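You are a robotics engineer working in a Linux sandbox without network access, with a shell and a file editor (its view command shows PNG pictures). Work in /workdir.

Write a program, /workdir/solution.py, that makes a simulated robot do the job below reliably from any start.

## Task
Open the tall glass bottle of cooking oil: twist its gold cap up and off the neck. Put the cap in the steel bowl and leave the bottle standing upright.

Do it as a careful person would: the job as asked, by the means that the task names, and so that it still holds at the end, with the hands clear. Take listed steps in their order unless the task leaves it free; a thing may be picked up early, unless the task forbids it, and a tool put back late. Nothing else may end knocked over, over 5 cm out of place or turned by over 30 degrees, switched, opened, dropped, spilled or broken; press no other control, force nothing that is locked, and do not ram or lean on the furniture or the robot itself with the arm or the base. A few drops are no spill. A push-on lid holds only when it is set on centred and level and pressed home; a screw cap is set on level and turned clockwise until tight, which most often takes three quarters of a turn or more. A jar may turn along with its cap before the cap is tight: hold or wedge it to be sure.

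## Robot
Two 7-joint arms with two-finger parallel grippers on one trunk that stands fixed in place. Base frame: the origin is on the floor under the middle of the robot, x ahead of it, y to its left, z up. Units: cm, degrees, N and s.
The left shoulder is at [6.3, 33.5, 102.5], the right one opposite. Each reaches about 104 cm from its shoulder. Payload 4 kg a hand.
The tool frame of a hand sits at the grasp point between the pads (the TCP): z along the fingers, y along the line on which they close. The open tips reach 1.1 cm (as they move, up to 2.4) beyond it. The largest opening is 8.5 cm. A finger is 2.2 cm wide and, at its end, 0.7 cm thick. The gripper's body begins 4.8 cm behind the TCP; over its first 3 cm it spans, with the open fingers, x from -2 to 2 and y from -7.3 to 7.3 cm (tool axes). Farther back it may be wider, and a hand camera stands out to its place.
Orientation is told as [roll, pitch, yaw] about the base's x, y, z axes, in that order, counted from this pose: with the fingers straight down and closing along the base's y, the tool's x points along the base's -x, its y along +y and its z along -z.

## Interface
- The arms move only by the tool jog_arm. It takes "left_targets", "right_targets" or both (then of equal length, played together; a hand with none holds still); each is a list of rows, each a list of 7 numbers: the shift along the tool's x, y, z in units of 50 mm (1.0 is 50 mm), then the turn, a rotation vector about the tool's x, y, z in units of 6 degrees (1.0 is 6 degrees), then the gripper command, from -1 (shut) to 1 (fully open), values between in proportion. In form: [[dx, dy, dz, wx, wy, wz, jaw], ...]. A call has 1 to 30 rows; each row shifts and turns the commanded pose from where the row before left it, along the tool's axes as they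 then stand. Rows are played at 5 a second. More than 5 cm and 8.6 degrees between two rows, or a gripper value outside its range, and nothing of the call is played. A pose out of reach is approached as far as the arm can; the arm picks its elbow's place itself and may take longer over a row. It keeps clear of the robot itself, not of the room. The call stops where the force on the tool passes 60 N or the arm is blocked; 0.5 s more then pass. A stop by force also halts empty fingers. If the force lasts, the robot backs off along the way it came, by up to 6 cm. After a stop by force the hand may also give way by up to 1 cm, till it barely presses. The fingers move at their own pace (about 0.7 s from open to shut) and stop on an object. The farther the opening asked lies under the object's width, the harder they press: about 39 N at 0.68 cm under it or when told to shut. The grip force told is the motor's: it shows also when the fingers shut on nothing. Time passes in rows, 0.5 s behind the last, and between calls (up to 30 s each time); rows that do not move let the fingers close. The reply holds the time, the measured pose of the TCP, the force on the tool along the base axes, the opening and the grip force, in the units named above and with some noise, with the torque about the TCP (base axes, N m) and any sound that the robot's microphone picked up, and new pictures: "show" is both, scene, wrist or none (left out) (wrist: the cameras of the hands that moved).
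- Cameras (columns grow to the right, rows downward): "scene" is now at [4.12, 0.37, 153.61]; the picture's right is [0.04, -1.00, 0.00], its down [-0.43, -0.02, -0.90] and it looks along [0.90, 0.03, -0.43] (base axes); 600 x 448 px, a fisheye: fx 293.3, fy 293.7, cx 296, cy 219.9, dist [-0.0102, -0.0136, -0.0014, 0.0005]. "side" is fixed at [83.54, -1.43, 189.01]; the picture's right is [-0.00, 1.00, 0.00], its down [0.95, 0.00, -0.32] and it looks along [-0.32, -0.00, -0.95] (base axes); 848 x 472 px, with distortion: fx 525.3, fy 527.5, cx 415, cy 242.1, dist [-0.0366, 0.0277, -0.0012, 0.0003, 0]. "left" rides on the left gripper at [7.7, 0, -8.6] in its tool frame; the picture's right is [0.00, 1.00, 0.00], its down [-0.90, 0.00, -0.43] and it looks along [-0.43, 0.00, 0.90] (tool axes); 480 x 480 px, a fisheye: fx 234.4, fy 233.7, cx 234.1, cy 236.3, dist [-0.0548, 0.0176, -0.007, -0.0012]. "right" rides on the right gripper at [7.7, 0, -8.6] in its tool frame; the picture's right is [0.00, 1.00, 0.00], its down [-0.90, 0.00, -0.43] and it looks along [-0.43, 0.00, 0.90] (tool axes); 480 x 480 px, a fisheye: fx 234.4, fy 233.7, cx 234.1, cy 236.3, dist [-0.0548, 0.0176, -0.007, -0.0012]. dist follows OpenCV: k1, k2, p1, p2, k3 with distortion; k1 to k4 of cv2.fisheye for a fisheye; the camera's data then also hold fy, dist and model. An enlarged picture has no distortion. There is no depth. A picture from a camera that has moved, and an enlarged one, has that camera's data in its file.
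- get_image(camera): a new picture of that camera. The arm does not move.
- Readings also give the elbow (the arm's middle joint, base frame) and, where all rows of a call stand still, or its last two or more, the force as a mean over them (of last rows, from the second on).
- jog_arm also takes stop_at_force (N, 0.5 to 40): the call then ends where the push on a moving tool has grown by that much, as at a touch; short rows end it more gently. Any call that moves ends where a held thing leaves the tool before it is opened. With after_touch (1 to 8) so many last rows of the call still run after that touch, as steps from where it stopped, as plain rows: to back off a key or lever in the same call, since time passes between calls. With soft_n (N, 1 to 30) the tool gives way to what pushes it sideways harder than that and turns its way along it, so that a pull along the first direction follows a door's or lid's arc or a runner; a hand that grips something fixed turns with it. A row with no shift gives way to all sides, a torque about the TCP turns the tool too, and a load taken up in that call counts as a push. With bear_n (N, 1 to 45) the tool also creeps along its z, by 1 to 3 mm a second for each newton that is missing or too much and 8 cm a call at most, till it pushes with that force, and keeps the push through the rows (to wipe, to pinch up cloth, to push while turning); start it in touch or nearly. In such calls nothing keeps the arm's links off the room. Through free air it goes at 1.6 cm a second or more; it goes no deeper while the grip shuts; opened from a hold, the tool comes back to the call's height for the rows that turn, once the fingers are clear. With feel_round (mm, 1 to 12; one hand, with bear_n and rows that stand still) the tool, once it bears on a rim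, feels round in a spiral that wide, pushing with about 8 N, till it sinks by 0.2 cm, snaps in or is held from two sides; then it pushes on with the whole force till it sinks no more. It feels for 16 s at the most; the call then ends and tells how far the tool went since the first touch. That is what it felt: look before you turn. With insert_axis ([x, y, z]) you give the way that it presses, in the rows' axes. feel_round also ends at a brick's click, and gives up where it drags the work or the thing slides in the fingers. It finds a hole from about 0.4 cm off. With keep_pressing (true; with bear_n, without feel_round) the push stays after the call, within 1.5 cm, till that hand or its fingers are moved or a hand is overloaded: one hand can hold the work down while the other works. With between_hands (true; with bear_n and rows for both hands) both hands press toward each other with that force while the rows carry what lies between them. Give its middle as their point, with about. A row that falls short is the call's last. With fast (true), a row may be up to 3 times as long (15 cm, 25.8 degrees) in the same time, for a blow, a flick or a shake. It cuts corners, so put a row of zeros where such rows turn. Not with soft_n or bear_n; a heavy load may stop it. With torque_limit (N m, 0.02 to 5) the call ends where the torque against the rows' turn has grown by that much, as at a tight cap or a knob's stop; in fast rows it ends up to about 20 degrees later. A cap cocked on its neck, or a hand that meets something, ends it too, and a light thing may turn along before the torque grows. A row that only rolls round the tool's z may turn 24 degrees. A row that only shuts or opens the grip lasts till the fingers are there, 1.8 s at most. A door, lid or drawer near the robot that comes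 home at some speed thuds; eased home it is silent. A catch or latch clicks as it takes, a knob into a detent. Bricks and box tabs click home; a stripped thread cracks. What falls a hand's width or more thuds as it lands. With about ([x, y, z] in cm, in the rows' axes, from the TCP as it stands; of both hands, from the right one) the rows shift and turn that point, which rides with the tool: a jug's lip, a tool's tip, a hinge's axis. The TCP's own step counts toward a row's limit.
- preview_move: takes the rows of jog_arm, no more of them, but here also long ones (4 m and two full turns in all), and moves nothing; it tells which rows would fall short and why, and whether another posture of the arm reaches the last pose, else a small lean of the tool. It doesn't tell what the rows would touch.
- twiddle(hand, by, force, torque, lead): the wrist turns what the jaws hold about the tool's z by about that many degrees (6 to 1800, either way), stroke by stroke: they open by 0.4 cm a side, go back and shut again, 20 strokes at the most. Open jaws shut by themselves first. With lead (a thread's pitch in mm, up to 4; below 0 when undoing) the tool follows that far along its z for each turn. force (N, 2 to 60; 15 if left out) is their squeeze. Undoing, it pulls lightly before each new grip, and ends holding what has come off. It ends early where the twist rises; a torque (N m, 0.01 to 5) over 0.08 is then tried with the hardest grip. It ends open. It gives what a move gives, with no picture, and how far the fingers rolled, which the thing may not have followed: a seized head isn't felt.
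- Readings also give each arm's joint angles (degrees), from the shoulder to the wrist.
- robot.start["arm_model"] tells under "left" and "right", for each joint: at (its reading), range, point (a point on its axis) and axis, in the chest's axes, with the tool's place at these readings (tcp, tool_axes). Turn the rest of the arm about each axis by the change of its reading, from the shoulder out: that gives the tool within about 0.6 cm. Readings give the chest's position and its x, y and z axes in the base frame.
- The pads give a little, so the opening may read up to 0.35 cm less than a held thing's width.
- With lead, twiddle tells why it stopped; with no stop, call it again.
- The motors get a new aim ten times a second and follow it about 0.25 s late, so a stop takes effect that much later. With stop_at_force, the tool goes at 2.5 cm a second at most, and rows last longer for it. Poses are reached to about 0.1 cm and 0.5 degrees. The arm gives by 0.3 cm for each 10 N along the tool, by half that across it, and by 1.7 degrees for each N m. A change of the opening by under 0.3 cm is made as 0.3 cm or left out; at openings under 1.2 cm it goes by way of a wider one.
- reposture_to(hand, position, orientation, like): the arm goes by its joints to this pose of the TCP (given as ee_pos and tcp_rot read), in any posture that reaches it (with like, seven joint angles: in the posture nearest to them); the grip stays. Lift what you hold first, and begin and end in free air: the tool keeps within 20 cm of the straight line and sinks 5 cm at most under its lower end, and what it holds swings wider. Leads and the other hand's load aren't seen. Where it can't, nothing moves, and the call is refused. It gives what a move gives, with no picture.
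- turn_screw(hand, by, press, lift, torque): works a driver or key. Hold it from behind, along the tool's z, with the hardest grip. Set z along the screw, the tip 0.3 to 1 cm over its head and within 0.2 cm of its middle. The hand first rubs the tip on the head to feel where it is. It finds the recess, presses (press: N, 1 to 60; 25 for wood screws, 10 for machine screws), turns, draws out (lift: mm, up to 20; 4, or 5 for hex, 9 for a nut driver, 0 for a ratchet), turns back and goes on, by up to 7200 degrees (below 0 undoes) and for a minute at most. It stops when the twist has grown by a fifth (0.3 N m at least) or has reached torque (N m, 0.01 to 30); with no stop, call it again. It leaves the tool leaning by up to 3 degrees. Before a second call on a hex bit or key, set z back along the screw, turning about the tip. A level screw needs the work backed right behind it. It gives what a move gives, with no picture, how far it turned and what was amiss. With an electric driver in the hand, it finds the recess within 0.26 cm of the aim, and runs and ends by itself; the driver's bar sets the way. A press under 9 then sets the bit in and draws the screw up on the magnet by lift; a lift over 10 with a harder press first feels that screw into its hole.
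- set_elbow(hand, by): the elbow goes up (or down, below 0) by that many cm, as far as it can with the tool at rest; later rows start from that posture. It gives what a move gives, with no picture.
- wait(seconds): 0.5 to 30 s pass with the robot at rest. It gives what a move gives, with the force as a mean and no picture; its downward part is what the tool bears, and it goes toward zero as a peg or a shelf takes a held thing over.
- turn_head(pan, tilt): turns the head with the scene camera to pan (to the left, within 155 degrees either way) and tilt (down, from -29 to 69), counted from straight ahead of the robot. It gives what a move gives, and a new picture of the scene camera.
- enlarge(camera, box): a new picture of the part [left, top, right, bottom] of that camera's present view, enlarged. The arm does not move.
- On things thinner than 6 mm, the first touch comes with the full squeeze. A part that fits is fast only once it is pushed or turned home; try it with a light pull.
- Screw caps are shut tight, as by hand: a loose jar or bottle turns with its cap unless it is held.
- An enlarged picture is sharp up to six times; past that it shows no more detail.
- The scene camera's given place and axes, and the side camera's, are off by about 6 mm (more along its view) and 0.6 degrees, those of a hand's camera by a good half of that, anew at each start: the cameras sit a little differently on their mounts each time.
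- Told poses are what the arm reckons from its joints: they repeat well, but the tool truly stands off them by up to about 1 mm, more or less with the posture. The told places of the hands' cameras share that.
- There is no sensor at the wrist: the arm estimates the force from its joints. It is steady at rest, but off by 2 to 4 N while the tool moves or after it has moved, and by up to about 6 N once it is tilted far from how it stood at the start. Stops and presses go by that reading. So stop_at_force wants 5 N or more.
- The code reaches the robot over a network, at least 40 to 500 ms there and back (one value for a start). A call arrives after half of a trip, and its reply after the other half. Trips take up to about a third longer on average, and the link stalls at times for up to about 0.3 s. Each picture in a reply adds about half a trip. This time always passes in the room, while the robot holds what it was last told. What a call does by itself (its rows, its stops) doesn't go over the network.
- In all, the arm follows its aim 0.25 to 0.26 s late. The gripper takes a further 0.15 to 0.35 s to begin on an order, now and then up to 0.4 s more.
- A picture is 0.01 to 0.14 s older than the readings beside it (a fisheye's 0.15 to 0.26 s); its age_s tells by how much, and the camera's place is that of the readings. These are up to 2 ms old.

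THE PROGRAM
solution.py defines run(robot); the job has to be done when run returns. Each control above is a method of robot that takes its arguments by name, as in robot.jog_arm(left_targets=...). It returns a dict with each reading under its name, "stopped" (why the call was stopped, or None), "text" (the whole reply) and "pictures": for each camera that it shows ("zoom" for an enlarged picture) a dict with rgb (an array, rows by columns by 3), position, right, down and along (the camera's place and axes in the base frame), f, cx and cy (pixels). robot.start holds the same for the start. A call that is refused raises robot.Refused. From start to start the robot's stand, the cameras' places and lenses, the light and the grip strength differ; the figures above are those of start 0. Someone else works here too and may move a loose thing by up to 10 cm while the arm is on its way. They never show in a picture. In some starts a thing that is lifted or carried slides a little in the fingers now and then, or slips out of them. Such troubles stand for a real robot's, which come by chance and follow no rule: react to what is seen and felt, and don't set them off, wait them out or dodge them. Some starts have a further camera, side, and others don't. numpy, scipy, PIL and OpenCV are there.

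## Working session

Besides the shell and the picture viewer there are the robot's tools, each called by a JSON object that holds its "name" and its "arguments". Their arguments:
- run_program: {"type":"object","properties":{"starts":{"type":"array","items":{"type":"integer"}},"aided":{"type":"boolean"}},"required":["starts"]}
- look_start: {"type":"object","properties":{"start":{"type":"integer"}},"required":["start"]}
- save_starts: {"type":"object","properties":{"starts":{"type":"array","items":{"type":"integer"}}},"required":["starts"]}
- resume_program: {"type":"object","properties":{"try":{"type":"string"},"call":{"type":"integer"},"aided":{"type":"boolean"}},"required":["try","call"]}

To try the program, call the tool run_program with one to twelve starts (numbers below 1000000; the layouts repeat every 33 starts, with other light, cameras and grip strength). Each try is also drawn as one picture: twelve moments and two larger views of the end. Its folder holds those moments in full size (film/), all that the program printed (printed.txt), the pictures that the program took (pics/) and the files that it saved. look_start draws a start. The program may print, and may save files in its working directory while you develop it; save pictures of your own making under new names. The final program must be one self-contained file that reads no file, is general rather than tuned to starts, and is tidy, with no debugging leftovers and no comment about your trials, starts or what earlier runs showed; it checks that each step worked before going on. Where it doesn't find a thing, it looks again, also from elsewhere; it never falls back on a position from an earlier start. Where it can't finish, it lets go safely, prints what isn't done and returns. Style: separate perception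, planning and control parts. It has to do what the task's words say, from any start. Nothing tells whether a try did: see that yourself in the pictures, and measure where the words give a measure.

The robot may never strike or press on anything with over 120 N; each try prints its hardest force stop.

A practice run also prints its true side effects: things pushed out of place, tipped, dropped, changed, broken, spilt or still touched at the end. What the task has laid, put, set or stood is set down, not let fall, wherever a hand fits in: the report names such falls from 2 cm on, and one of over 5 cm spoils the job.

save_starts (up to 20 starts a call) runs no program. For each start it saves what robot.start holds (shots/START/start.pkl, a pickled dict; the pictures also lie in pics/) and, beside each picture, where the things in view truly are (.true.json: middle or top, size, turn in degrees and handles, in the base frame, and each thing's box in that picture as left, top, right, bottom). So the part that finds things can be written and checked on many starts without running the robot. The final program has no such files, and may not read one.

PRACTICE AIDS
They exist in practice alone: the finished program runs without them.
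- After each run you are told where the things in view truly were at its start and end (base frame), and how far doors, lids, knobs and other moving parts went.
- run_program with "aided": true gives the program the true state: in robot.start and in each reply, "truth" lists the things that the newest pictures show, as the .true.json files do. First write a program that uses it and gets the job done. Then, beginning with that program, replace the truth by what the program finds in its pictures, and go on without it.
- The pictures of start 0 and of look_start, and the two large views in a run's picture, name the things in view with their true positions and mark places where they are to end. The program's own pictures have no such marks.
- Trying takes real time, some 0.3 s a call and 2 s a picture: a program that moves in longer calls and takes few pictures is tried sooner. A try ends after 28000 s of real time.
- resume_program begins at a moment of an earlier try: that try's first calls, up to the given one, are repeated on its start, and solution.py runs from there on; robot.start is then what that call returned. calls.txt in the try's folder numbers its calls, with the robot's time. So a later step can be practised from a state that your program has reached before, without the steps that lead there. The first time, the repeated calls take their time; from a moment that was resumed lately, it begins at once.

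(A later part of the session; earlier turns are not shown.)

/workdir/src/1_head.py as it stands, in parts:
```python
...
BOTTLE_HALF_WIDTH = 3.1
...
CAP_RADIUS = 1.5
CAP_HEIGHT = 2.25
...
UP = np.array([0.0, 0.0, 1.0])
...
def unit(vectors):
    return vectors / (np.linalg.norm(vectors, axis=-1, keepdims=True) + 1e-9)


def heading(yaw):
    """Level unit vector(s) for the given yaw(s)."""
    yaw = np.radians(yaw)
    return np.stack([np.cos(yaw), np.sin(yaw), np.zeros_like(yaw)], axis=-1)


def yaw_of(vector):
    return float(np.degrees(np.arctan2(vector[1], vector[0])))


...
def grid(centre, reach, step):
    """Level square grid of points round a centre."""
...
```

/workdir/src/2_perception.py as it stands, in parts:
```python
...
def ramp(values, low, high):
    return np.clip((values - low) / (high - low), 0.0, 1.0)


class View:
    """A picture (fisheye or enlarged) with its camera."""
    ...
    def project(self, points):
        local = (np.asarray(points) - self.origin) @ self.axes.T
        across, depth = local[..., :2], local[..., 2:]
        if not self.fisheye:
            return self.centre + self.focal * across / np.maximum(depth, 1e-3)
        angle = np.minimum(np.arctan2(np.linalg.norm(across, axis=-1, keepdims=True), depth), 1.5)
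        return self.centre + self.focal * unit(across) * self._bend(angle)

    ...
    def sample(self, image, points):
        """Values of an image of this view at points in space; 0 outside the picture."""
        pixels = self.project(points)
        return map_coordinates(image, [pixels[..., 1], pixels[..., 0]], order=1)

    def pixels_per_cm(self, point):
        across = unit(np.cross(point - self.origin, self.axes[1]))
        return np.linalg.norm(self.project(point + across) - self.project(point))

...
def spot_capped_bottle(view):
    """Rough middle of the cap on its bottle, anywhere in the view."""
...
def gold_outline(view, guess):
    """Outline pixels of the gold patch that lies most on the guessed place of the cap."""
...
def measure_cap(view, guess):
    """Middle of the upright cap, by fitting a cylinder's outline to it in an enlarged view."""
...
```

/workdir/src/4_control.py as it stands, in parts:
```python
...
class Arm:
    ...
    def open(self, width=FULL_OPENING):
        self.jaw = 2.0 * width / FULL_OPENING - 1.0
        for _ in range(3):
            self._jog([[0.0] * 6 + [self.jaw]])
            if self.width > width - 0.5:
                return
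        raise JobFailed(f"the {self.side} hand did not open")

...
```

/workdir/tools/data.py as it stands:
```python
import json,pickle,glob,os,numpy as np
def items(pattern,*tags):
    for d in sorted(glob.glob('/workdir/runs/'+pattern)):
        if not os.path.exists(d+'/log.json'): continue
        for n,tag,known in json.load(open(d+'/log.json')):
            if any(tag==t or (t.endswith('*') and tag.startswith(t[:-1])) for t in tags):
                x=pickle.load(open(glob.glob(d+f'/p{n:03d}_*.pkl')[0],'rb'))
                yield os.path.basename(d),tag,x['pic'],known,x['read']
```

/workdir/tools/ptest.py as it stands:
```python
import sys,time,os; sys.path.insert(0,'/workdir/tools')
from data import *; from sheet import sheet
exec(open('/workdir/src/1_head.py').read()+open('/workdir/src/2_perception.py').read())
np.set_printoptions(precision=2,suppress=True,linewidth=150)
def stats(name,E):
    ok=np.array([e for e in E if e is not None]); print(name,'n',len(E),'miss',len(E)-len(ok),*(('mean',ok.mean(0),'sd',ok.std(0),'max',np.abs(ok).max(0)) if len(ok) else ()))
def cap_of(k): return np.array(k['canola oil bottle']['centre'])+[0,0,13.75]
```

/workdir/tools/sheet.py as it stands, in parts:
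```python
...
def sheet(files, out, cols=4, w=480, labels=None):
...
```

{"name": "run_program", "arguments": {"starts": [20,21,22,23,24,25,26,27,28,29,30,31]}}

```text
start 20: the program ran to its end; ended at 129 s after 78 calls; force stops 0; side effects: none; picture: runs/012_start20/film.png
truly, at the start (base frame, cm): canola oil bottle middle [86.0, 0.0, 99.4], turned 180.0 degrees
truly, at the end (base frame, cm): canola oil bottle middle [86.1, -0.3, 99.4], turned -180.0 degrees; washing machine program dial middle [60.6, 3.5, 77.6], turned to -0.0 degrees (shut 0.0, open 315.0); washing machine soap drawer middle [69.7, 21.5, 77.0], slid to 0.0 (shut 0.0, open 20.0); steel bowl middle [73.0, -14.0, 88.2], turned 180.0 degrees; lid middle [75.2, -13.4, 86.4], turned 131.0 degrees
truly, parts that move: washing machine program dial turns from 0 (shut) to 315 (open) degrees: -0 at the start, -0 to -0 on the way, -0 at the end; washing machine soap drawer slides from 0 (shut) to 200 (open) mm: 0 at the start, 0 to 0 on the way, 0 at the end; washing machine stop cock turns from 0 (shut) to 90 (open) degrees: 90 at the start, 90 to 90 on the way, 90 at the end
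Done: the cap lies in the bowl and the open bottle stands upright.

start 21: the program ran to its end; ended at 131 s after 83 calls; force stops 0; side effects: none; picture: runs/012_start21/film.png
truly, at the start (base frame, cm): canola oil bottle middle [81.0, 0.0, 99.4], turned 180.0 degrees
truly, at the end (base frame, cm): canola oil bottle middle [81.0, 0.0, 99.4], turned 180.0 degrees; washing machine program dial middle [55.6, 3.5, 77.6], turned to -0.0 degrees (shut 0.0, open 315.0); washing machine soap drawer middle [64.7, 21.5, 77.0], slid to 0.0 (shut 0.0, open 20.0); steel bowl middle [68.0, -14.0, 88.2], turned 180.0 degrees; lid middle [65.3, -14.2, 86.4], turned 78.0 degrees
truly, parts that move: washing machine program dial turns from 0 (shut) to 315 (open) degrees: -0 at the start, -0 to -0 on the way, -0 at the end; washing machine soap drawer slides from 0 (shut) to 200 (open) mm: 0 at the start, 0 to 0 on the way, 0 at the end; washing machine stop cock turns from 0 (shut) to 90 (open) degrees: 90 at the start, 90 to 90 on the way, 90 at the end
Done: the cap lies in the bowl and the open bottle stands upright.

start 22: the program ran to its end; ended at 139 s after 81 calls; force stops 0; side effects: none; picture: runs/012_start22/film.png
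truly, at the start (base frame, cm): canola oil bottle middle [86.0, 0.0, 99.4], turned 180.0 degrees
truly, at the end (base frame, cm): canola oil bottle middle [86.0, -0.1, 99.4], turned -180.0 degrees; washing machine program dial middle [60.6, 3.5, 77.6], turned to -0.0 degrees (shut 0.0, open 315.0); washing machine soap drawer middle [69.7, 21.5, 77.0], slid to 0.0 (shut 0.0, open 20.0); steel bowl middle [73.0, -14.0, 88.2], turned 180.0 degrees; lid middle [73.1, -14.3, 86.4], turned 80.0 degrees
truly, parts that move: washing machine program dial turns from 0 (shut) to 315 (open) degrees: -0 at the start, -0 to -0 on the way, -0 at the end; washing machine soap drawer slides from 0 (shut) to 200 (open) mm: 0 at the start, 0 to 0 on the way, 0 at the end; washing machine stop cock turns from 0 (shut) to 90 (open) degrees: 90 at the start, 90 to 90 on the way, 90 at the end
Done: the cap lies in the bowl and the open bottle stands upright.

start 23: the program ran to its end; ended at 143 s after 78 calls; force stops 0; side effects: none; picture: runs/012_start23/film.png
truly, at the start (base frame, cm): canola oil bottle middle [81.0, 0.0, 99.4], turned 180.0 degrees
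truly, at the end (base frame, cm): canola oil bottle middle [81.1, 0.1, 99.4], turned -180.0 degrees; washing machine program dial middle [55.6, 3.5, 77.6], turned to -0.0 degrees (shut 0.0, open 315.0); washing machine soap drawer middle [64.7, 21.5, 77.0], slid to 0.0 (shut 0.0, open 20.0); steel bowl middle [68.0, -14.0, 88.2], turned 180.0 degrees; lid middle [71.6, -13.3, 86.9], turned 111.0 degrees
truly, parts that move: washing machine program dial turns from 0 (shut) to 315 (open) degrees: -0 at the start, -0 to -0 on the way, -0 at the end; washing machine soap drawer slides from 0 (shut) to 200 (open) mm: 0 at the start, 0 to 0 on the way, 0 at the end; washing machine stop cock turns from 0 (shut) to 90 (open) degrees: 90 at the start, 90 to 90 on the way, 90 at the end
Done: the cap lies in the bowl and the open bottle stands upright.

start 24: the program ran to its end; ended at 137 s after 79 calls; force stops 0; side effects: none; picture: runs/012_start24/film.png
truly, at the start (base frame, cm): canola oil bottle middle [86.0, 0.0, 99.4], turned 180.0 degrees
truly, at the end (base frame, cm): canola oil bottle middle [86.0, -0.1, 99.4], turned 180.0 degrees; washing machine program dial middle [60.6, 3.5, 77.6], turned to -0.0 degrees (shut 0.0, open 315.0); washing machine soap drawer middle [69.7, 21.5, 77.0], slid to 0.0 (shut 0.0, open 20.0); steel bowl middle [73.0, -14.0, 88.2], turned 180.0 degrees; lid middle [72.3, -14.1, 86.4], turned 69.0 degrees
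truly, parts that move: washing machine program dial turns from 0 (shut) to 315 (open) degrees: -0 at the start, -0 to -0 on the way, -0 at the end; washing machine soap drawer slides from 0 (shut) to 200 (open) mm: 0 at the start, 0 to 0 on the way, 0 at the end; washing machine stop cock turns from 0 (shut) to 90 (open) degrees: 90 at the start, 90 to 90 on the way, 90 at the end
Done: the cap lies in the bowl and the open bottle stands upright.

start 25: the program ran to its end; ended at 125 s after 80 calls; force stops 0; side effects: none; picture: runs/012_start25/film.png
truly, at the start (base frame, cm): canola oil bottle middle [81.0, 0.0, 99.4], turned 180.0 degrees
truly, at the end (base frame, cm): canola oil bottle middle [81.2, 0.4, 99.4], turned -179.0 degrees; washing machine program dial middle [55.6, 3.5, 77.6], turned to -0.0 degrees (shut 0.0, open 315.0); washing machine soap drawer middle [64.7, 21.5, 77.0], slid to 0.0 (shut 0.0, open 20.0); steel bowl middle [68.0, -14.0, 88.2], turned 180.0 degrees; lid middle [70.7, -13.8, 86.4], turned 107.0 degrees
truly, parts that move: washing machine program dial turns from 0 (shut) to 315 (open) degrees: -0 at the start, -0 to -0 on the way, -0 at the end; washing machine soap drawer slides from 0 (shut) to 200 (open) mm: 0 at the start, 0 to 0 on the way, 0 at the end; washing machine stop cock turns from 0 (shut) to 90 (open) degrees: 90 at the start, 90 to 90 on the way, 90 at the end
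Done: the cap lies in the bowl and the open bottle stands upright.

start 26: the program ran to its end; ended at 130 s after 80 calls; force stops 0; side effects: none; picture: runs/012_start26/film.png
truly, at the start (base frame, cm): canola oil bottle middle [81.0, 0.0, 99.4], turned 180.0 degrees
truly, at the end (base frame, cm): canola oil bottle middle [81.0, -0.1, 99.4], turned -180.0 degrees; washing machine program dial middle [55.6, 3.5, 77.6], turned to -0.0 degrees (shut 0.0, open 315.0); washing machine soap drawer middle [64.7, 21.5, 77.0], slid to 0.0 (shut 0.0, open 20.0); steel bowl middle [68.0, -14.0, 88.2], turned 180.0 degrees; lid middle [66.8, -14.6, 86.4], turned 75.0 degrees
truly, parts that move: washing machine program dial turns from 0 (shut) to 315 (open) degrees: -0 at the start, -0 to -0 on the way, -0 at the end; washing machine soap drawer slides from 0 (shut) to 200 (open) mm: 0 at the start, 0 to 0 on the way, 0 at the end; washing machine stop cock turns from 0 (shut) to 90 (open) degrees: 90 at the start, 90 to 90 on the way, 90 at the end
Done: the cap lies in the bowl and the open bottle stands upright.

start 27: the program ran to its end; ended at 147 s after 81 calls; force stops 0; side effects: none; picture: runs/012_start27/film.png
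truly, at the start (base frame, cm): canola oil bottle middle [81.0, 0.0, 99.4], turned 180.0 degrees
truly, at the end (base frame, cm): canola oil bottle middle [81.1, 0.0, 99.4], turned -180.0 degrees; washing machine program dial middle [55.6, 3.5, 77.6], turned to -0.0 degrees (shut 0.0, open 315.0); washing machine soap drawer middle [64.7, 21.5, 77.0], slid to 0.0 (shut 0.0, open 20.0); steel bowl middle [68.0, -14.0, 88.2], turned 180.0 degrees; lid middle [67.0, -14.7, 86.4], turned 79.0 degrees
truly, parts that move: washing machine program dial turns from 0 (shut) to 315 (open) degrees: -0 at the start, -0 to -0 on the way, -0 at the end; washing machine soap drawer slides from 0 (shut) to 200 (open) mm: 0 at the start, 0 to 0 on the way, 0 at the end; washing machine stop cock turns from 0 (shut) to 90 (open) degrees: 90 at the start, 90 to 90 on the way, 90 at the end
Done: the cap lies in the bowl and the open bottle stands upright.

start 28: the program ran to its end; ended at 132 s after 79 calls; force stops 0; side effects: none; picture: runs/012_start28/film.png
truly, at the start (base frame, cm): canola oil bottle middle [81.0, 0.0, 99.4], turned 180.0 degrees
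truly, at the end (base frame, cm): canola oil bottle middle [81.1, -0.4, 99.4], turned 179.0 degrees; washing machine program dial middle [55.6, 3.5, 77.6], turned to -0.0 degrees (shut 0.0, open 315.0); washing machine soap drawer middle [64.7, 21.5, 77.0], slid to 0.0 (shut 0.0, open 20.0); steel bowl middle [68.0, -14.0, 88.2], turned 180.0 degrees; lid middle [66.6, -14.6, 86.4], turned 67.0 degrees
truly, parts that move: washing machine program dial turns from 0 (shut) to 315 (open) degrees: -0 at the start, -0 to -0 on the way, -0 at the end; washing machine soap drawer slides from 0 (shut) to 200 (open) mm: 0 at the start, 0 to 0 on the way, 0 at the end; washing machine stop cock turns from 0 (shut) to 90 (open) degrees: 90 at the start, 90 to 90 on the way, 90 at the end
Done: the cap lies in the bowl and the open bottle stands upright.

start 29: the program ran to its end; ended at 157 s after 90 calls; force stops 0; side effects: none; picture: runs/012_start29/film.png
truly, at the start (base frame, cm): canola oil bottle middle [81.0, 0.0, 99.4], turned 180.0 degrees
truly, at the end (base frame, cm): canola oil bottle middle [81.1, 0.0, 99.4], turned -180.0 degrees; washing machine program dial middle [55.6, 3.5, 77.6], turned to -0.0 degrees (shut 0.0, open 315.0); washing machine soap drawer middle [64.7, 21.5, 77.0], slid to 0.0 (shut 0.0, open 20.0); steel bowl middle [68.0, -14.0, 88.2], turned 180.0 degrees; lid middle [67.7, -14.1, 86.4], turned 77.0 degrees
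truly, parts that move: washing machine program dial turns from 0 (shut) to 315 (open) degrees: -0 at the start, -0 to -0 on the way, -0 at the end; washing machine soap drawer slides from 0 (shut) to 200 (open) mm: 0 at the start, 0 to 0 on the way, 0 at the end; washing machine stop cock turns from 0 (shut) to 90 (open) degrees: 90 at the start, 90 to 90 on the way, 90 at the end
Setback: the cap did not reach the bottom of the bowl.
Done: the cap lies in the bowl and the open bottle stands upright.

start 30: the program ran to its end; ended at 155 s after 100 calls; force stops 0; side effects: none; picture: runs/012_start30/film.png
truly, at the start (base frame, cm): canola oil bottle middle [81.0, 0.0, 99.4], turned 180.0 degrees
truly, at the end (base frame, cm): canola oil bottle middle [81.1, -0.3, 99.4], turned 180.0 degrees; washing machine program dial middle [55.6, 3.5, 77.6], turned to -0.0 degrees (shut 0.0, open 315.0); washing machine soap drawer middle [64.7, 21.5, 77.0], slid to 0.0 (shut 0.0, open 20.0); steel bowl middle [68.0, -14.0, 88.2], turned 180.0 degrees; lid middle [66.8, -14.3, 86.4], turned 77.0 degrees
truly, parts that move: washing machine program dial turns from 0 (shut) to 315 (open) degrees: -0 at the start, -0 to -0 on the way, -0 at the end; washing machine soap drawer slides from 0 (shut) to 200 (open) mm: 0 at the start, 0 to 0 on the way, 0 at the end; washing machine power button slides from 0 (shut) to 2 (open) mm: -0 at the start, -0 to -0 on the way, -0 at the end; washing machine start button slides from 0 (shut) to 2 (open) mm: -0 at the start, -0 to -0 on the way, -0 at the end; washing machine stop cock turns from 0 (shut) to 90 (open) degrees: 90 at the start, 90 to 90 on the way, 90 at the end; tumble dryer start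 button slides from 0 (shut) to 2 (open) mm: -0 at the start, -0 to -0 on the way, -0 at the end
Done: the cap lies in the bowl and the open bottle stands upright.

start 31: the program ran to its end; ended at 139 s after 78 calls; force stops 0; side effects: none; picture: runs/012_start31/film.png
truly, at the start (base frame, cm): canola oil bottle middle [81.0, 0.0, 99.4], turned 180.0 degrees
truly, at the end (base frame, cm): canola oil bottle middle [81.1, -0.1, 99.4], turned 180.0 degrees; washing machine program dial middle [55.6, 3.5, 77.6], turned to -0.0 degrees (shut 0.0, open 315.0); washing machine soap drawer middle [64.7, 21.5, 77.0], slid to 0.0 (shut 0.0, open 20.0); steel bowl middle [68.0, -14.0, 88.2], turned 180.0 degrees; lid middle [66.1, -14.9, 86.4], turned 70.0 degrees
truly, parts that move: washing machine program dial turns from 0 (shut) to 315 (open) degrees: -0 at the start, -0 to -0 on the way, -0 at the end; washing machine soap drawer slides from 0 (shut) to 200 (open) mm: 0 at the start, 0 to 0 on the way, 0 at the end; washing machine stop cock turns from 0 (shut) to 90 (open) degrees: 90 at the start, 90 to 90 on the way, 90 at the end
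Done: the cap lies in the bowl and the open bottle stands upright.
```

```bash
cd /workdir && grep -v "^   pic" runs/012_start29/log.txt | cut -c1-215 | sed -n '/open_bottle/,$p' | head -24; echo; grep -v "^   pic" runs/012_start30/log.txt | cut -c1-175 | sed '/unscrew/,$d'; grep -c . runs/012*/log.txt; grep -c "None" runs/012*/log.txt
```

```text
 102.2 open_bottle      jog r p[80.70 -0.45 117.29] y62 p25 F[-2.2, -0.3, 2.5] w3.19 e[46, -40, 113] q[-8, 77, -125, 44, 80, 64, 24] 
 104.1 open_bottle      jog r p[76.45 -8.49 117.19] y62 p25 F[-1.1, 1.1, 3.3] w3.19 e[44, -49, 110] q[-20, 80, -128, 59, 79, 67, 20] 
 105.5 withdraw         jog l p[81.51 0.05 98.31] y-0 p3 F[0.6, 0.2, -1.9] w8.52 e[21, -5, 110] q[70, 79, 71, 85, -38, -18, -36] 
 107.6 withdraw         jog l p[72.55 0.12 98.78] y-0 p3 F[-0.7, -0.7, -1.7] w8.52 e[13, -7, 112] q[81, 76, 71, 100, -37, -23, -38] 
 111.6 withdraw         jog l p[52.61 15.09 116.14] y-25 p15 F[-2.1, -0.7, -3.2] w8.52 e[1, 26, 144] q[136, 11, 135, 137, 48, -36, -44] 
 112.5 withdraw         jog l p[52.60 15.05 116.16] y-25 p15 F[-2.3, -0.9, -3.2] w8.52 e[1, 26, 144] q[136, 11, 135, 137, 48, -36, -44] 
 115.0 close_in         jog r p[67.03 -13.90 106.37] y18 p55 F[-0.1, -1.1, 2.3] w3.19 e[40, -48, 123] q[-21, 62, -104, 84, 90, 83, -50] 
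    find_bowl -> [68.24 -13.77 86.32]
 117.0 close_in         jog r p[68.23 -13.70 98.16] y18 p67 F[-0.6, 0.2, 2.6] w3.19 e[43, -45, 118] q[-15, 69, -99, 74, 87, 88, -44] 
    find_bowl -> [69.04 -13.97 86.32]
 120.6 lower_cap        jog r p[68.99 -13.98 91.46] y17 p72 F[-0.3, -0.2, 1.8] w3.19 e[45, -44, 115] q[-14, 74, -95, 72, 88, 86, -42] 
 125.0 lower_cap        jog r p[69.05 -13.98 87.96] y18 p72 F[-0.3, 0.7, 5.7] w3.19 e[45, -44, 113] q[-14, 76, -93, 74, 90, 84, -43] 
 127.1 withdraw         jog r p[66.49 -14.90 96.36] y18 p72 F[0.1, 1.0, 1.5] w3.19 e[43, -45, 118] q[-16, 69, -99, 74, 84, 90, -43] 
 130.7 withdraw         jog r p[56.50 -10.83 128.10] y20 p42 F[-0.6, 0.6, 1.9] w3.19 e[31, -46, 134] q[-24, 43, -120, 79, 83, 91, -50] 
 131.6 withdraw         jog l p[52.60 15.05 116.16] y-25 p15 F[-2.0, -1.2, -3.4] w8.52 e[1, 26, 144] q[136, 11, 135, 137, 48, -36, -44] 
    find_bowl -> [68.05 -14.35 85.11]
 135.9 close_in         jog r p[68.10 -14.40 105.10] y17 p55 F[-0.6, 0.7, 2.6] w3.19 e[40, -48, 122] q[-21, 64, -104, 84, 92, 82, -50] 
    find_bowl -> [68.52 -14.01 85.11]
 137.9 close_in         jog r p[68.51 -14.00 97.12] y18 p67 F[-1.4, -0.6, 2.7] w3.19 e[43, -45, 118] q[-16, 70, -99, 75, 88, 87, -44] 
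    find_bowl -> [69.12 -13.61 85.11]
 141.6 lower_cap        jog r p[69.15 -13.62 90.29] y17 p72 F[0.9, -0.4, 1.6] w3.19 e[45, -44, 115] q[-13, 74, -94, 72, 89, 85, -43] 
 145.2 lower_cap        jog r p[69.19 -13.63 87.98] y17 p72 F[-0.2, -1.0, 1.5] w3.19 e[45, -44, 113] q[-14, 76, -93, 74, 90, 84, -44] stopped in row 15 (right hand): the force on the tool changed by as much as was a
    find_bowl -> [69.12 -14.41 85.11]
 146.7 set_cap_in_bowl  jog r p[69.20 -13.61 87.98] y17 p72 F[-0.1, -0.4, 0.8] w4.99 e[45, -44, 113] q[-14, 76, -93, 74, 90, 84, -44] 

    spot_capped_bottle -> [88.75 -0.32 108.67]
    measure_cap -> [80.52 -0.50 112.72]
  10.1 work             rep l p[51.55 14.50 115.60] y-25 p15 F[2.3, -0.3, -0.8] w8.53 e[3, 37, 144] q[44, -7, 24, 138, 10, -26, -4] 
  18.7 work             rep r p[55.54 -11.49 127.58] y20 p42 F[0.1, -1.5, -0.4] w8.53 e[6, -34, 145] q[28, 0, 3, 83, 6, 49, -7] 
    find_bowl -> [68.00 -14.66 84.57]
    spot_capped_bottle -> [80.61 0.02 112.93]
    measure_cap -> [80.86 -0.30 112.79]
  23.0 approach_bottle  jog l p[60.85 -0.44 98.99] y0 p3 F[1.0, 1.1, -1.8] w8.53 e[21, 5, 130] q[62, 49, 11, 114, -58, -70, 10] 
  26.3 approach_bottle  set l p[60.87 -0.42 99.02] y0 p3 F[1.6, 0.7, -1.1] w8.53 e[2, -8, 113] q[97, 75, 73, 115, -44, -23, -36] 
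    spot_capped_bottle -> [81.60 -0.17 112.98]
    measure_cap -> [82.36 -0.25 112.99]
  28.3 approach_bottle  jog l p[69.45 -0.22 98.80] y0 p3 F[0.7, 1.0, -0.9] w8.53 e[10, -8, 113] q[85, 75, 71, 104, -40, -24, -37] 
    spot_capped_bottle -> [82.46 -0.20 113.41]
    measure_cap -> [82.39 -0.33 113.12]
  30.1 approach_bottle  jog l p[74.90 -0.37 98.68] y0 p3 F[2.0, 2.1, 0.5] w8.53 e[15, -7, 112] q[78, 77, 71, 96, -40, -21, -36] 
    spot_capped_bottle -> [81.84 -0.22 113.32]
    measure_cap -> None
    spot_capped_bottle -> [82.83 0.86 110.64]
    measure_cap -> [80.52 -0.26 112.91]
    measure_bottle_yaw -> 70.0
  33.3 approach_bottle  jog l p[67.50 -0.09 98.79] y-0 p3 F[2.2, 0.1, -1.3] w8.53 e[9, -8, 113] q[87, 74, 70, 108, -40, -25, -36] 
  34.9 approach_bottle  jog l p[68.38 4.12 98.67] y-20 p3 F[1.3, 0.9, -0.5] w8.53 e[21, -2, 120] q[68, 65, 61, 121, -4, -67, -52] 
  36.4 approach_bottle  set l p[68.36 4.10 98.68] y-20 p3 F[2.6, 1.4, -1.1] w8.53 e[19, -5, 114] q[72, 74, 72, 121, -2, -66, -66] 
    spot_capped_bottle -> [80.86 -0.14 112.84]
    measure_cap -> [82.23 -0.73 113.11]
  38.2 approach_bottle  jog l p[75.21 1.90 98.68] y-20 p3 F[0.3, 0.7, -0.5] w8.53 e[23, -4, 112] q[68, 76, 72, 107, -2, -57, -66] 
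    spot_capped_bottle -> [82.59 -0.80 113.71]
    measure_cap -> [81.97 -0.65 113.14]
    measure_bottle_yaw -> 2.5
  40.7 approach_bottle  jog l p[69.74 3.70 99.01] y-20 p3 F[1.5, 0.3, -1.2] w8.53 e[20, -5, 114] q[72, 74, 72, 119, -2, -64, -66] 
  42.2 approach_bottle  jog l p[69.03 -0.98 98.90] y2 p3 F[1.5, -0.8, -2.6] w8.53 e[9, -8, 110] q[88, 79, 75, 102, -45, -17, -36] 
    spot_capped_bottle -> [81.05 -0.35 112.90]
    measure_cap -> [82.45 -0.18 113.11]
  44.1 approach_bottle  jog l p[74.97 -0.55 98.70] y2 p3 F[0.2, 2.0, -1.2] w8.53 e[15, -8, 110] q[79, 80, 74, 94, -44, -16, -35] 
    spot_capped_bottle -> [81.76 -0.17 113.22]
    measure_cap -> None
    spot_capped_bottle -> [83.91 1.34 109.57]
    measure_cap -> [80.54 -0.25 112.89]
    measure_bottle_yaw -> None
  46.8 hold_bottle      jog l p[74.02 -0.46 98.33] y2 p3 F[2.0, 0.5, -1.4] w8.53 e[14, -8, 110] q[80, 80, 74, 96, -44, -17, -36] 
  48.5 hold_bottle      jog l p[80.62 -0.22 98.04] y2 p3 F[-0.1, 0.3, -0.7] w8.53 e[20, -6, 108] q[72, 81, 74, 84, -44, -14, -34] 
  50.4 hold_bottle      jog l p[80.59 -0.20 98.11] y2 p3 F[-0.5, 1.6, -1.5] w6.15 e[20, -6, 108] q[72, 81, 74, 84, -44, -14, -34] 
    plan_swing -> Swing(cap=array([80.54, -0.25, 112.89]), pitch=25.0, first=np.float64(2.1245512655629177), last=np.float64(62.124551265562914))
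  51.9 reach_for_cap    jog r p[55.52 -11.50 127.58] y20 p42 F[1.0, -0.7, 0.0] w5.51 e[6, -34, 145] q[28, 0, 3, 83, 6, 49, -7] 
  55.1 reach_for_cap    jog r p[69.69 -0.88 118.01] y2 p25 F[2.4, -0.4, 0.0] w5.51 e[18, -19, 141] q[52, 25, 16, 84, 63, 32, -82] 
  56.8 reach_for_cap    jog r p[69.48 -0.51 118.25] y2 p25 F[2.4, 0.4, 0.0] w5.51 e[17, -19, 141] q[52, 24, 16, 84, 63, 31, -82] 
    measure_cap -> [80.71 -0.46 112.85]
  60.7 reach_for_cap    jog r p[75.44 -9.94 118.32] y62 p25 F[1.0, -1.7, -0.7] w5.51 e[38, -52, 122] q[-29, 64, -96, 60, 38, 49, 34] 
    measure_cap -> [80.82 -0.62 112.64]
    cancel_camera_error -> [80.89 -0.45 112.74]
  63.4 reach_for_cap    jog r p[78.89 -4.24 114.88] y62 p25 F[0.0, -1.3, -2.3] w5.51 e[42, -47, 120] q[-20, 67, -91, 55, 40, 46, 34] 
  65.1 reach_for_cap    jog r p[80.66 -0.86 113.27] y62 p25 F[1.2, -2.3, -2.0] w5.51 e[43, -44, 118] q[-15, 69, -91, 50, 42, 46, 35] 
runs/012_start20/log.txt:99
runs/012_start21/log.txt:107
runs/012_start22/log.txt:103
runs/012_start23/log.txt:100
runs/012_start24/log.txt:100
runs/012_start25/log.txt:102
runs/012_start26/log.txt:103
runs/012_start27/log.txt:104
runs/012_start28/log.txt:102
runs/012_start29/log.txt:114
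runs/012_start30/log.txt:135
runs/012_start31/log.txt:99
runs/012_start20/log.txt:0
runs/012_start21/log.txt:2
runs/012_start22/log.txt:1
runs/012_start23/log.txt:1
runs/012_start24/log.txt:0
runs/012_start25/log.txt:1
runs/012_start26/log.txt:1
runs/012_start27/log.txt:1
runs/012_start28/log.txt:1
runs/012_start29/log.txt:0
runs/012_start30/log.txt:3
runs/012_start31/log.txt:0
```

```bash
cd /workdir && cat >> tools/ptest.py <<'E'
import re
def true_foot(d):
    t=open(f'/workdir/runs/{d}/log.txt').read(); m=re.findall(r'cancel_camera_error -> \[(\S+) (\S+)',t)[0]
    x,y=map(float,m); return np.array([81. if x<83.5 else 86., -5. if y<-2.5 else 0., 85.])
E
cat > /tmp/v4.py <<'E'
exec(open('/workdir/tools/ptest.py').read())
L=[];lab=[];E={}
for d,tag,p,k,r in items('012*','sight_capped_bottle_left_zoom'):
    c=true_foot(d)+28.15*UP; v=View(p); back=int(round((c[0]-r['left_ee_pos'][0])/7))
    m=measure_cap(v,c+[.4,.1,.3]); E.setdefault(back,[]).append(None if m is None else m-c)
    if back in(1,3) and len(L)<24: 
        im=p['rgb'].copy(); o=gold_outline(v,c)
        if o is not None: cv2.polylines(im,[o],True,(255,0,0),2)
        L.append(im); lab.append(f"{d[9:]} {back} {'' if m is not None else 'NONE'}")
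for b in E: stats(f'back{b}',E[b])
sheet(L,'/workdir/viz/s.png',8,240,lab)
E
python3 /tmp/v4.py
```

```text
back4 n 11 miss 0 mean [-0.4   0.14 -0.31] sd [0.53 0.26 0.37] max [1.36 0.46 1.04]
back3 n 12 miss 0 mean [ 0.78 -0.03 -0.21] sd [0.55 0.27 0.25] max [1.61 0.4  0.75]
back2 n 14 miss 0 mean [ 0.92 -0.08 -0.07] sd [0.53 0.3  0.22] max [1.64 0.73 0.61]
back1 n 14 miss 6 mean [ 0.61 -0.09 -0.02] sd [0.37 0.31 0.19] max [1.26 0.65 0.48]
back5 n 1 miss 0 mean [-0.89  0.42  0.24] sd [0. 0. 0.] max [0.89 0.42 0.24]
```

View /workdir/viz/s.png

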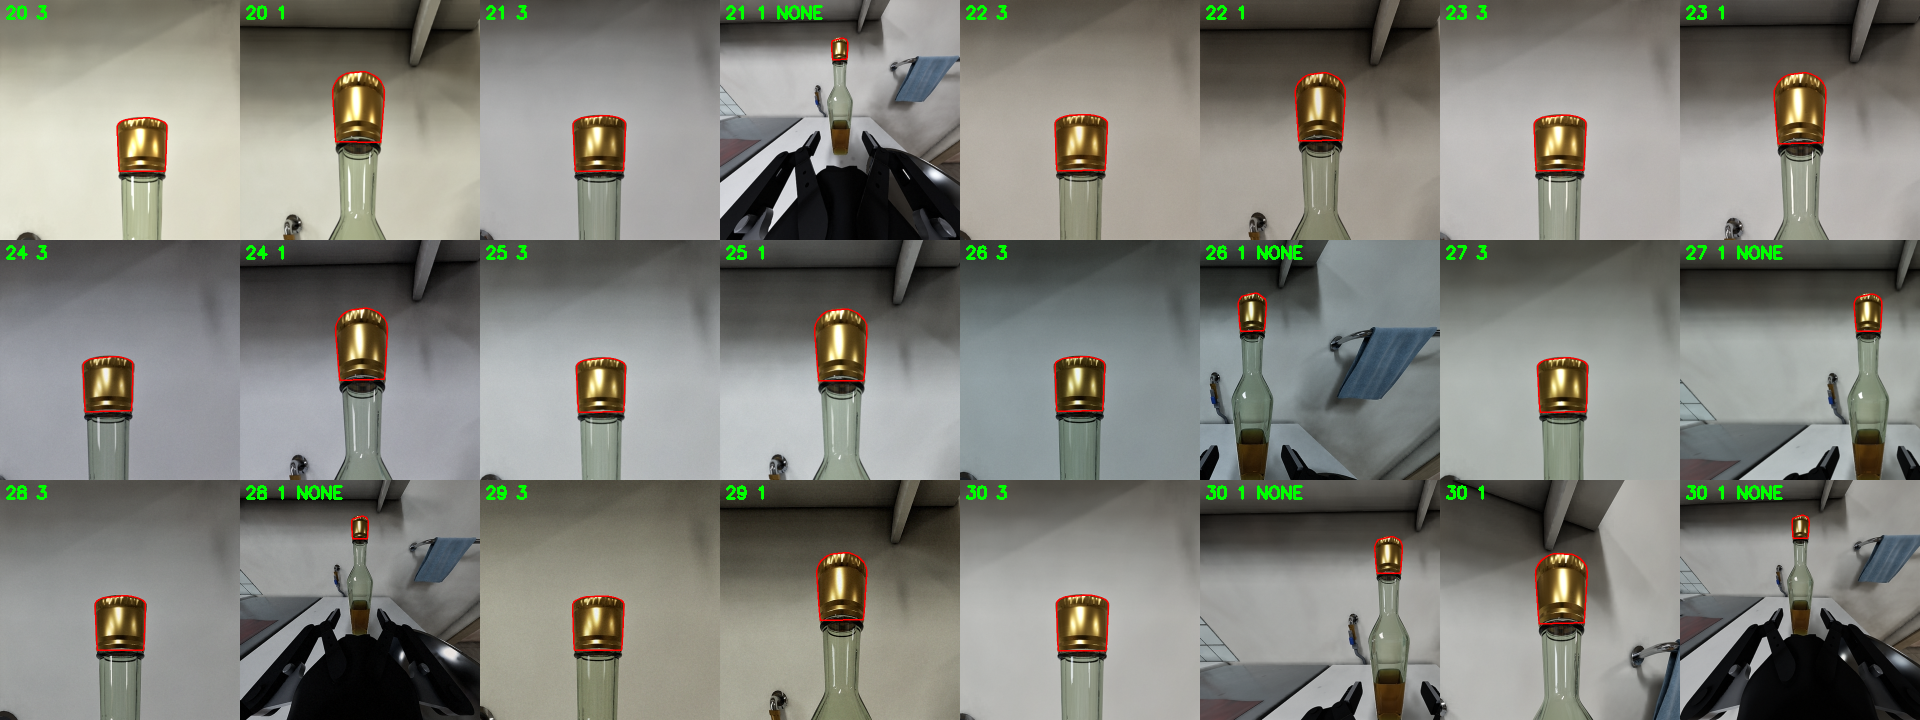

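```bash
cd /workdir && cat > /tmp/t4.py <<'E'
exec(open('/workdir/tools/ptest.py').read())
G={}
for d,tag,p,k,r in items('012*','sight_capped_bottle_left_zoom','approach_bottle_left','sight_capped_bottle_right_zoom','sight_capped_bottle_scene_zoom','reach_for_cap_right_zoom'):
    c=true_foot(d)+28.15*UP; back=int(round((c[0]-r['left_ee_pos'][0])/7))
    G.setdefault(tag[-15:]+(str(back) if 'left' in tag else ''),[]).append((View(p),c))
for d,tag,p,k,r in items('00[89]*','c20_left','c13_left','c7.5_left','c7.5_right'):
    G.setdefault(tag,[]).append((View(p),cap_of(k)))
directions = heading(np.arange(0.0, 360.0, 10.0))[:, :2].T
for g in sorted(G):
    out=[]
    for v,c in G[g]:
        o=gold_outline(v,c)
        if o is None: continue
        ext=(o@directions).max(0); sc=v.pixels_per_cm(c); u=unit(c-v.origin); a=unit(np.cross(u,UP)); b=np.cross(a,u)
        def f(x):
            ring=x[2]*heading(np.arange(0,360,6.)); rims=np.concatenate([ring+x[3]/2*UP,ring-x[3]/2*UP])
            return ((v.project(c+x[0]*a+x[1]*b+rims)@directions).max(0)-ext)/sc
        s=least_squares(f,[0,0,1.55,2],loss='cauchy',f_scale=.03); out.append([*s.x,np.mean(abs(s.fun)<.1),sc])
    out=np.array(out); print(f'{g:18s}',len(G[g]),len(out),'median',np.median(out,0),'sd',out.std(0)[:4],'min ok %.2f'%out[:,4].min())
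    if 'zoom' not in g:
        stats('      measure',[None if (m:=measure_cap(v,c+[.4,.1,.3])) is None else m-c for v,c in G[g]])
        stats('      spot',[None if (m:=spot_capped_bottle(v)) is None else m-c for v,c in G[g]])
E
python3 /tmp/t4.py
```

```text
_cap_right_zoom    24 24 median [ 0.09 -0.15  1.5   2.23  1.   51.13] sd [0.33 0.35 0.03 0.06] min ok 1.00
ach_bottle_left1   14 14 median [ 0.08 -0.07  1.44  1.82  0.97 16.22] sd [0.25 0.36 0.04 0.07] min ok 0.92
      measure n 14 miss 0 mean [ 1.31 -0.03  0.37] sd [0.53 0.32 0.24] max [2.   0.82 0.79]
      spot n 14 miss 0 mean [ 0.73 -0.09  0.27] sd [0.72 0.31 0.3 ] max [1.83 0.8  0.72]
ach_bottle_left2   14 14 median [ 0.09 -0.19  1.4   1.8   0.97 11.77] sd [0.24 0.34 0.03 0.06] min ok 0.94
      measure n 14 miss 0 mean [ 2.52 -0.08  0.53] sd [0.55 0.4  0.25] max [3.27 1.3  0.94]
      spot n 14 miss 0 mean [ 0.37 -0.12 -0.03] sd [0.59 0.23 0.45] max [1.46 0.43 0.92]
ach_bottle_left3   12 9 median [-0.01 -0.21  1.31  1.92  0.94  8.6 ] sd [0.49 0.37 0.33 0.1 ] min ok 0.72
      measure n 12 miss 7 mean [3.95 0.01 0.57] sd [0.99 0.25 0.3 ] max [5.56 0.43 0.91]
      spot n 12 miss 0 mean [-0.03  0.1  -0.25] sd [0.44 0.41 0.28] max [0.66 0.77 0.81]
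c13_left           16 16 median [ 0.04 -0.06  1.39  1.88  0.97 11.48] sd [0.2  0.45 0.04 0.08] min ok 0.94
      measure n 16 miss 0 mean [2.51 0.01 0.64] sd [0.72 0.23 0.46] max [4.06 0.45 1.43]
      spot n 16 miss 0 mean [ 0.39 -0.08  0.11] sd [0.84 0.27 0.48] max [1.73 0.77 0.73]
c20_left           16 15 median [-0.02 -0.    1.34  1.9   0.97  8.65] sd [0.23 0.46 0.06 0.4 ] min ok 0.75
      measure n 16 miss 3 mean [ 4.21 -0.03  0.71] sd [1.06 0.21 0.5 ] max [6.75 0.41 1.66]
      spot n 16 miss 0 mean [ 0.13 -0.02 -0.07] sd [0.36 0.27 0.39] max [0.62 0.69 0.72]
c7.5_left          16 16 median [ 0.07  0.04  1.44  1.9   0.97 15.29] sd [0.19 0.45 0.04 0.09] min ok 0.94
      measure n 16 miss 0 mean [1.27 0.01 0.5 ] sd [0.62 0.2  0.4 ] max [2.5  0.38 1.21]
      spot n 16 miss 0 mean [ 0.28 -0.03  0.24] sd [0.44 0.19 0.38] max [1.19 0.33 1.01]
c7.5_right         16 16 median [-0.07 -0.17  1.29  2.28  0.94  5.83] sd [0.21 0.3  0.07 0.1 ] min ok 0.75
      measure n 16 miss 2 mean [ 2.86  1.71 -2.68] sd [1.22 0.78 1.26] max [5.25 3.3  5.22]
      spot n 16 miss 0 mean [ 6.22  3.68 -5.03] sd [2.47 1.71 1.93] max [9.48 6.2  8.46]
ottle_left_zoom1   14 14 median [ 0.11 -0.18  1.5   1.91  0.86 30.37] sd [0.25 0.36 0.05 0.1 ] min ok 0.72
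ottle_left_zoom2   14 14 median [ 0.12 -0.24  1.49  2.04  0.92 26.89] sd [0.25 0.32 0.03 0.05] min ok 0.92
ottle_left_zoom3   12 12 median [ 0.04 -0.29  1.49  2.17  0.97 33.27] sd [0.27 0.33 0.02 0.04] min ok 0.97
ottle_left_zoom4   11 11 median [ 0.04 -0.34  1.49  2.29  0.97 45.14] sd [0.35 0.27 0.02 0.04] min ok 0.92
ottle_left_zoom5   1 1 median [-0.02 -0.09  1.5   2.37  1.   44.96] sd [0. 0. 0. 0.] min ok 1.00
ttle_right_zoom    6 6 median [ 0.03 -0.31  1.49  2.35  1.   48.51] sd [0.13 0.29 0.01 0.04] min ok 1.00
ttle_scene_zoom    12 12 median [ 0.38 -0.18  1.48  2.34  1.   26.13] sd [0.58 0.38 0.02 0.03] min ok 1.00
```

```bash
cd /workdir && cat > /tmp/t5.py <<'E'
exec(open('/workdir/tools/ptest.py').read())
G={}
for d,tag,p,k,r in items('012*','sight_capped_bottle_left_zoom','sight_capped_bottle_right_zoom','sight_capped_bottle_scene_zoom','reach_for_cap_right_zoom'):
    c=true_foot(d)+28.15*UP; back=int(round((c[0]-r['left_ee_pos'][0])/7))
    G.setdefault(tag[-15:]+(str(back) if 'left' in tag else ''),[]).append((View(p),c))
for d,tag,p,k,r in items('00[89]*','a_zoom','f_zoom','g_zoom'):
    G.setdefault(tag,[]).append((View(p),cap_of(k)))
def mc(view, guess, mode):
    outline = gold_outline(view, guess)
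    if outline is None: return None
    ring = CAP_RADIUS * heading(np.arange(0.0, 360.0, 6.0))
    directions = heading(np.arange(0.0, 360.0, 10.0) if mode=='free' else np.arange(180.,361.,10.))[:, :2].T
    extents = (outline @ directions).max(axis=0)
    scale = view.pixels_per_cm(guess)
    def misfit(x):
        top=x[:3]+CAP_HEIGHT/2*UP
        rims = np.concatenate([top+ring, top+ring - (x[3] if mode=='free' else CAP_HEIGHT) * UP])
        return ((view.project(rims) @ directions).max(axis=0) - extents) / scale
    fit = least_squares(misfit, least_squares(misfit, [*guess,CAP_HEIGHT]).x, loss="cauchy", f_scale=0.03)
    return np.r_[fit.x[:3],np.mean(np.abs(fit.fun) < 0.1)]
for mode in ('free','upper'):
  for g in sorted(G):
    E=np.array([mc(v,c+[.4,.1,.3],mode)-[*c,0] for v,c in G[g]]); print(mode,f'{g:17s}',len(E),'mean',E.mean(0)[:3],'sd',E.std(0)[:3],'max',abs(E).max(0)[:3],'minok %.2f'%E[:,3].min())
E
python3 /tmp/t5.py
```

```text
free _cap_right_zoom   24 mean [-0.14 -0.14  0.02] sd [0.3  0.56 0.31] max [0.89 1.15 0.75] minok 1.00
free a_zoom            16 mean [ 1.61 -0.13 -0.72] sd [1.08 0.44 0.55] max [3.87 0.85 1.7 ] minok 1.00
free f_zoom            16 mean [-0.1  -0.02 -0.11] sd [0.22 0.26 0.32] max [0.49 0.53 0.63] minok 1.00
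free g_zoom            16 mean [-0.02  0.09 -0.1 ] sd [0.31 0.21 0.35] max [0.61 0.44 0.59] minok 1.00
free ottle_left_zoom1  14 mean [ 0.08 -0.03 -0.39] sd [0.6  0.25 0.3 ] max [1.31 0.45 0.93] minok 0.72
free ottle_left_zoom2  14 mean [ 0.18 -0.06 -0.37] sd [0.52 0.27 0.22] max [0.86 0.46 0.87] minok 0.92
free ottle_left_zoom3  12 mean [ 0.35 -0.02 -0.32] sd [0.49 0.27 0.27] max [1.07 0.4  0.89] minok 0.97
free ottle_left_zoom4  11 mean [ 0.17 -0.14 -0.47] sd [0.49 0.34 0.36] max [1.14 0.57 1.17] minok 0.92
free ottle_left_zoom5  1 mean [ 0.02  0.01 -0.04] sd [0. 0. 0.] max [0.02 0.01 0.04] minok 1.00
free ttle_right_zoom   6 mean [-0.04 -0.02 -0.25] sd [0.21 0.11 0.37] max [0.4  0.18 0.54] minok 1.00
free ttle_scene_zoom   12 mean [ 0.43 -0.24 -0.42] sd [0.78 0.58 0.69] max [1.7  1.24 1.5 ] minok 1.00
upper _cap_right_zoom   24 mean [-0.28 -0.21  0.17] sd [0.32 0.57 0.32] max [1.08 1.32 0.9 ] minok 1.00
upper a_zoom            16 mean [ 0.7  -0.11 -0.31] sd [1.07 0.44 0.55] max [3.2  0.82 1.43] minok 1.00
upper f_zoom            16 mean [-0.19 -0.16  0.03] sd [0.23 0.25 0.33] max [0.58 0.64 0.66] minok 1.00
upper g_zoom            16 mean [-0.23  0.12  0.08] sd [0.31 0.2  0.35] max [0.78 0.44 0.77] minok 1.00
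upper ottle_left_zoom1  14 mean [ 0.09 -0.03 -0.39] sd [0.59 0.25 0.3 ] max [1.34 0.45 0.98] minok 0.79
upper ottle_left_zoom2  14 mean [ 0.17 -0.06 -0.37] sd [0.51 0.27 0.22] max [0.84 0.45 0.88] minok 1.00
upper ottle_left_zoom3  12 mean [ 0.23 -0.02 -0.35] sd [0.52 0.27 0.26] max [0.98 0.4  0.91] minok 1.00
upper ottle_left_zoom4  11 mean [-0.36  0.12 -0.31] sd [0.5  0.33 0.37] max [1.19 0.74 1.05] minok 0.89
upper ottle_left_zoom5  1 mean [-0.64  0.31  0.17] sd [0. 0. 0.] max [0.64 0.31 0.17] minok 1.00
upper ttle_right_zoom   6 mean [-0.53 -0.22  0.18] sd [0.23 0.12 0.41] max [0.73 0.34 1.03] minok 1.00
upper ttle_scene_zoom   12 mean [-0.46 -0.23 -0.01] sd [0.78 0.58 0.67] max [1.93 1.23 1.16] minok 1.00
```

```bash
cd /workdir && cat > /tmp/t6.py <<'E'
exec(open('/workdir/tools/ptest.py').read())
D=[(d,View(p),cap_of(k)-28.15*UP,r) for d,tag,p,k,r in items('00[89]*','c7.5_left')]
D+=[(d,View(p),true_foot(d),r) for d,tag,p,k,r in items('012*','approach_bottle_left') if true_foot(d)[0]-r['left_ee_pos'][0]<9.5]
def scores(view, foot, reach_=2.4, step=.15):
    normals = heading(yaw_of(view.origin - foot) + np.linspace(-75.0, 75.0, 31))
    middles = grid(foot, reach_, step)[:, None]; out=[]
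    for yaw in np.arange(0.0, 90.0, 5):
        sides = heading(np.array([yaw, yaw + 90.0]))
        reach = BOTTLE_HALF_WIDTH / (np.abs(normals @ sides.T) ** 6).sum(axis=1) ** (1 / 6)
        inside, outside = (view.sample(view.amber, middles + (reach + gap)[:, None] * normals) for gap in (-0.2, 0.2))
        out.append((ramp(inside, 0.2, 0.5) - ramp(outside, 0.2, 0.5)).mean(axis=1).max())
    return np.array(out)
rng=np.random.default_rng(0); L=[];lab=[]
for d,v,f,r in D:
    s=scores(v,f+rng.normal(size=3)*[.6,.3,.3]); print(d,s.argmax()*5,(s*100).astype(int))
    u,w=v.project(f+[-2,0,0]).astype(int); L.append(v.rgb[w-50:w+40,u-45:u+45]); lab.append(d[9:])
sheet(L,'/workdir/viz/s.png',10,190,lab)
E
python3 /tmp/t6.py
```

```text
008_start1 0 [64 62 56 53 51 47 40 37 36 34 35 36 39 45 54 56 58 63]
008_start2 0 [72 70 66 59 55 46 39 36 35 35 36 37 41 49 54 58 59 65]
008_start3 0 [73 71 68 59 56 48 40 35 34 33 34 35 39 46 53 59 61 69]
008_start4 5 [67 68 61 57 53 45 40 38 36 34 34 36 38 44 51 56 57 63]
008_start5 0 [75 70 63 57 56 49 41 38 35 35 34 35 38 46 55 59 63 70]
008_start6 0 [76 72 68 60 54 46 39 37 34 33 34 35 39 47 54 59 64 72]
009_start10 0 [71 70 63 57 55 47 39 37 35 34 34 35 38 46 53 56 59 67]
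009_start11 0 [65 61 54 53 49 45 39 37 35 35 36 37 40 46 54 58 60 65]
009_start12 0 [73 72 66 59 56 47 39 37 34 34 34 37 39 46 54 56 62 70]
009_start13 0 [67 66 61 57 53 45 40 38 35 35 35 36 39 47 55 56 59 63]
009_start14 0 [78 74 69 59 54 46 40 38 36 34 35 36 41 48 56 60 64 74]
009_start15 85 [61 59 54 50 47 42 39 38 37 37 37 38 40 43 48 52 57 61]
009_start16 0 [66 63 58 55 51 47 41 38 36 35 35 37 40 47 55 57 60 65]
009_start7 0 [65 60 53 51 52 48 43 37 36 36 35 36 39 46 53 57 59 64]
009_start8 0 [75 70 63 54 53 48 41 37 35 34 35 37 41 47 55 59 64 73]
009_start9 5 [59 60 56 51 47 42 38 35 33 33 35 37 39 44 48 50 54 59]
012_start20 85 [63 58 52 50 51 46 41 37 37 36 36 37 40 44 51 54 60 64]
012_start21 0 [71 68 60 59 56 51 43 39 37 35 35 37 40 47 57 58 62 68]
012_start22 0 [71 69 59 57 55 47 40 38 36 36 37 39 41 46 54 58 63 70]
012_start23 0 [74 68 63 57 54 48 41 39 37 36 36 39 40 48 54 59 64 68]
012_start24 0 [63 56 50 46 46 42 40 39 38 37 37 38 40 44 51 54 56 62]
012_start25 0 [70 69 61 57 55 46 39 36 34 34 34 35 38 46 53 57 59 66]
012_start26 0 [74 73 64 59 56 46 40 37 36 35 35 36 39 48 54 57 60 69]
012_start27 0 [63 60 54 49 47 43 40 37 35 34 35 37 40 44 49 51 57 62]
012_start28 85 [55 53 55 53 51 43 38 35 33 32 32 34 38 43 49 54 57 57]
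012_start29 0 [74 70 64 60 55 47 41 39 36 35 36 37 39 49 54 58 62 69]
012_start30 85 [66 61 54 52 52 46 40 37 35 35 34 37 41 47 53 61 64 66]
012_start30 0 [56 55 49 44 39 35 34 37 40 43 43 40 39 35 36 42 47 54]
012_start30 85 [63 55 50 48 46 41 36 33 32 31 31 33 38 44 51 59 62 65]
012_start31 0 [67 66 60 56 54 46 40 38 36 35 35 36 39 45 51 56 59 66]
```

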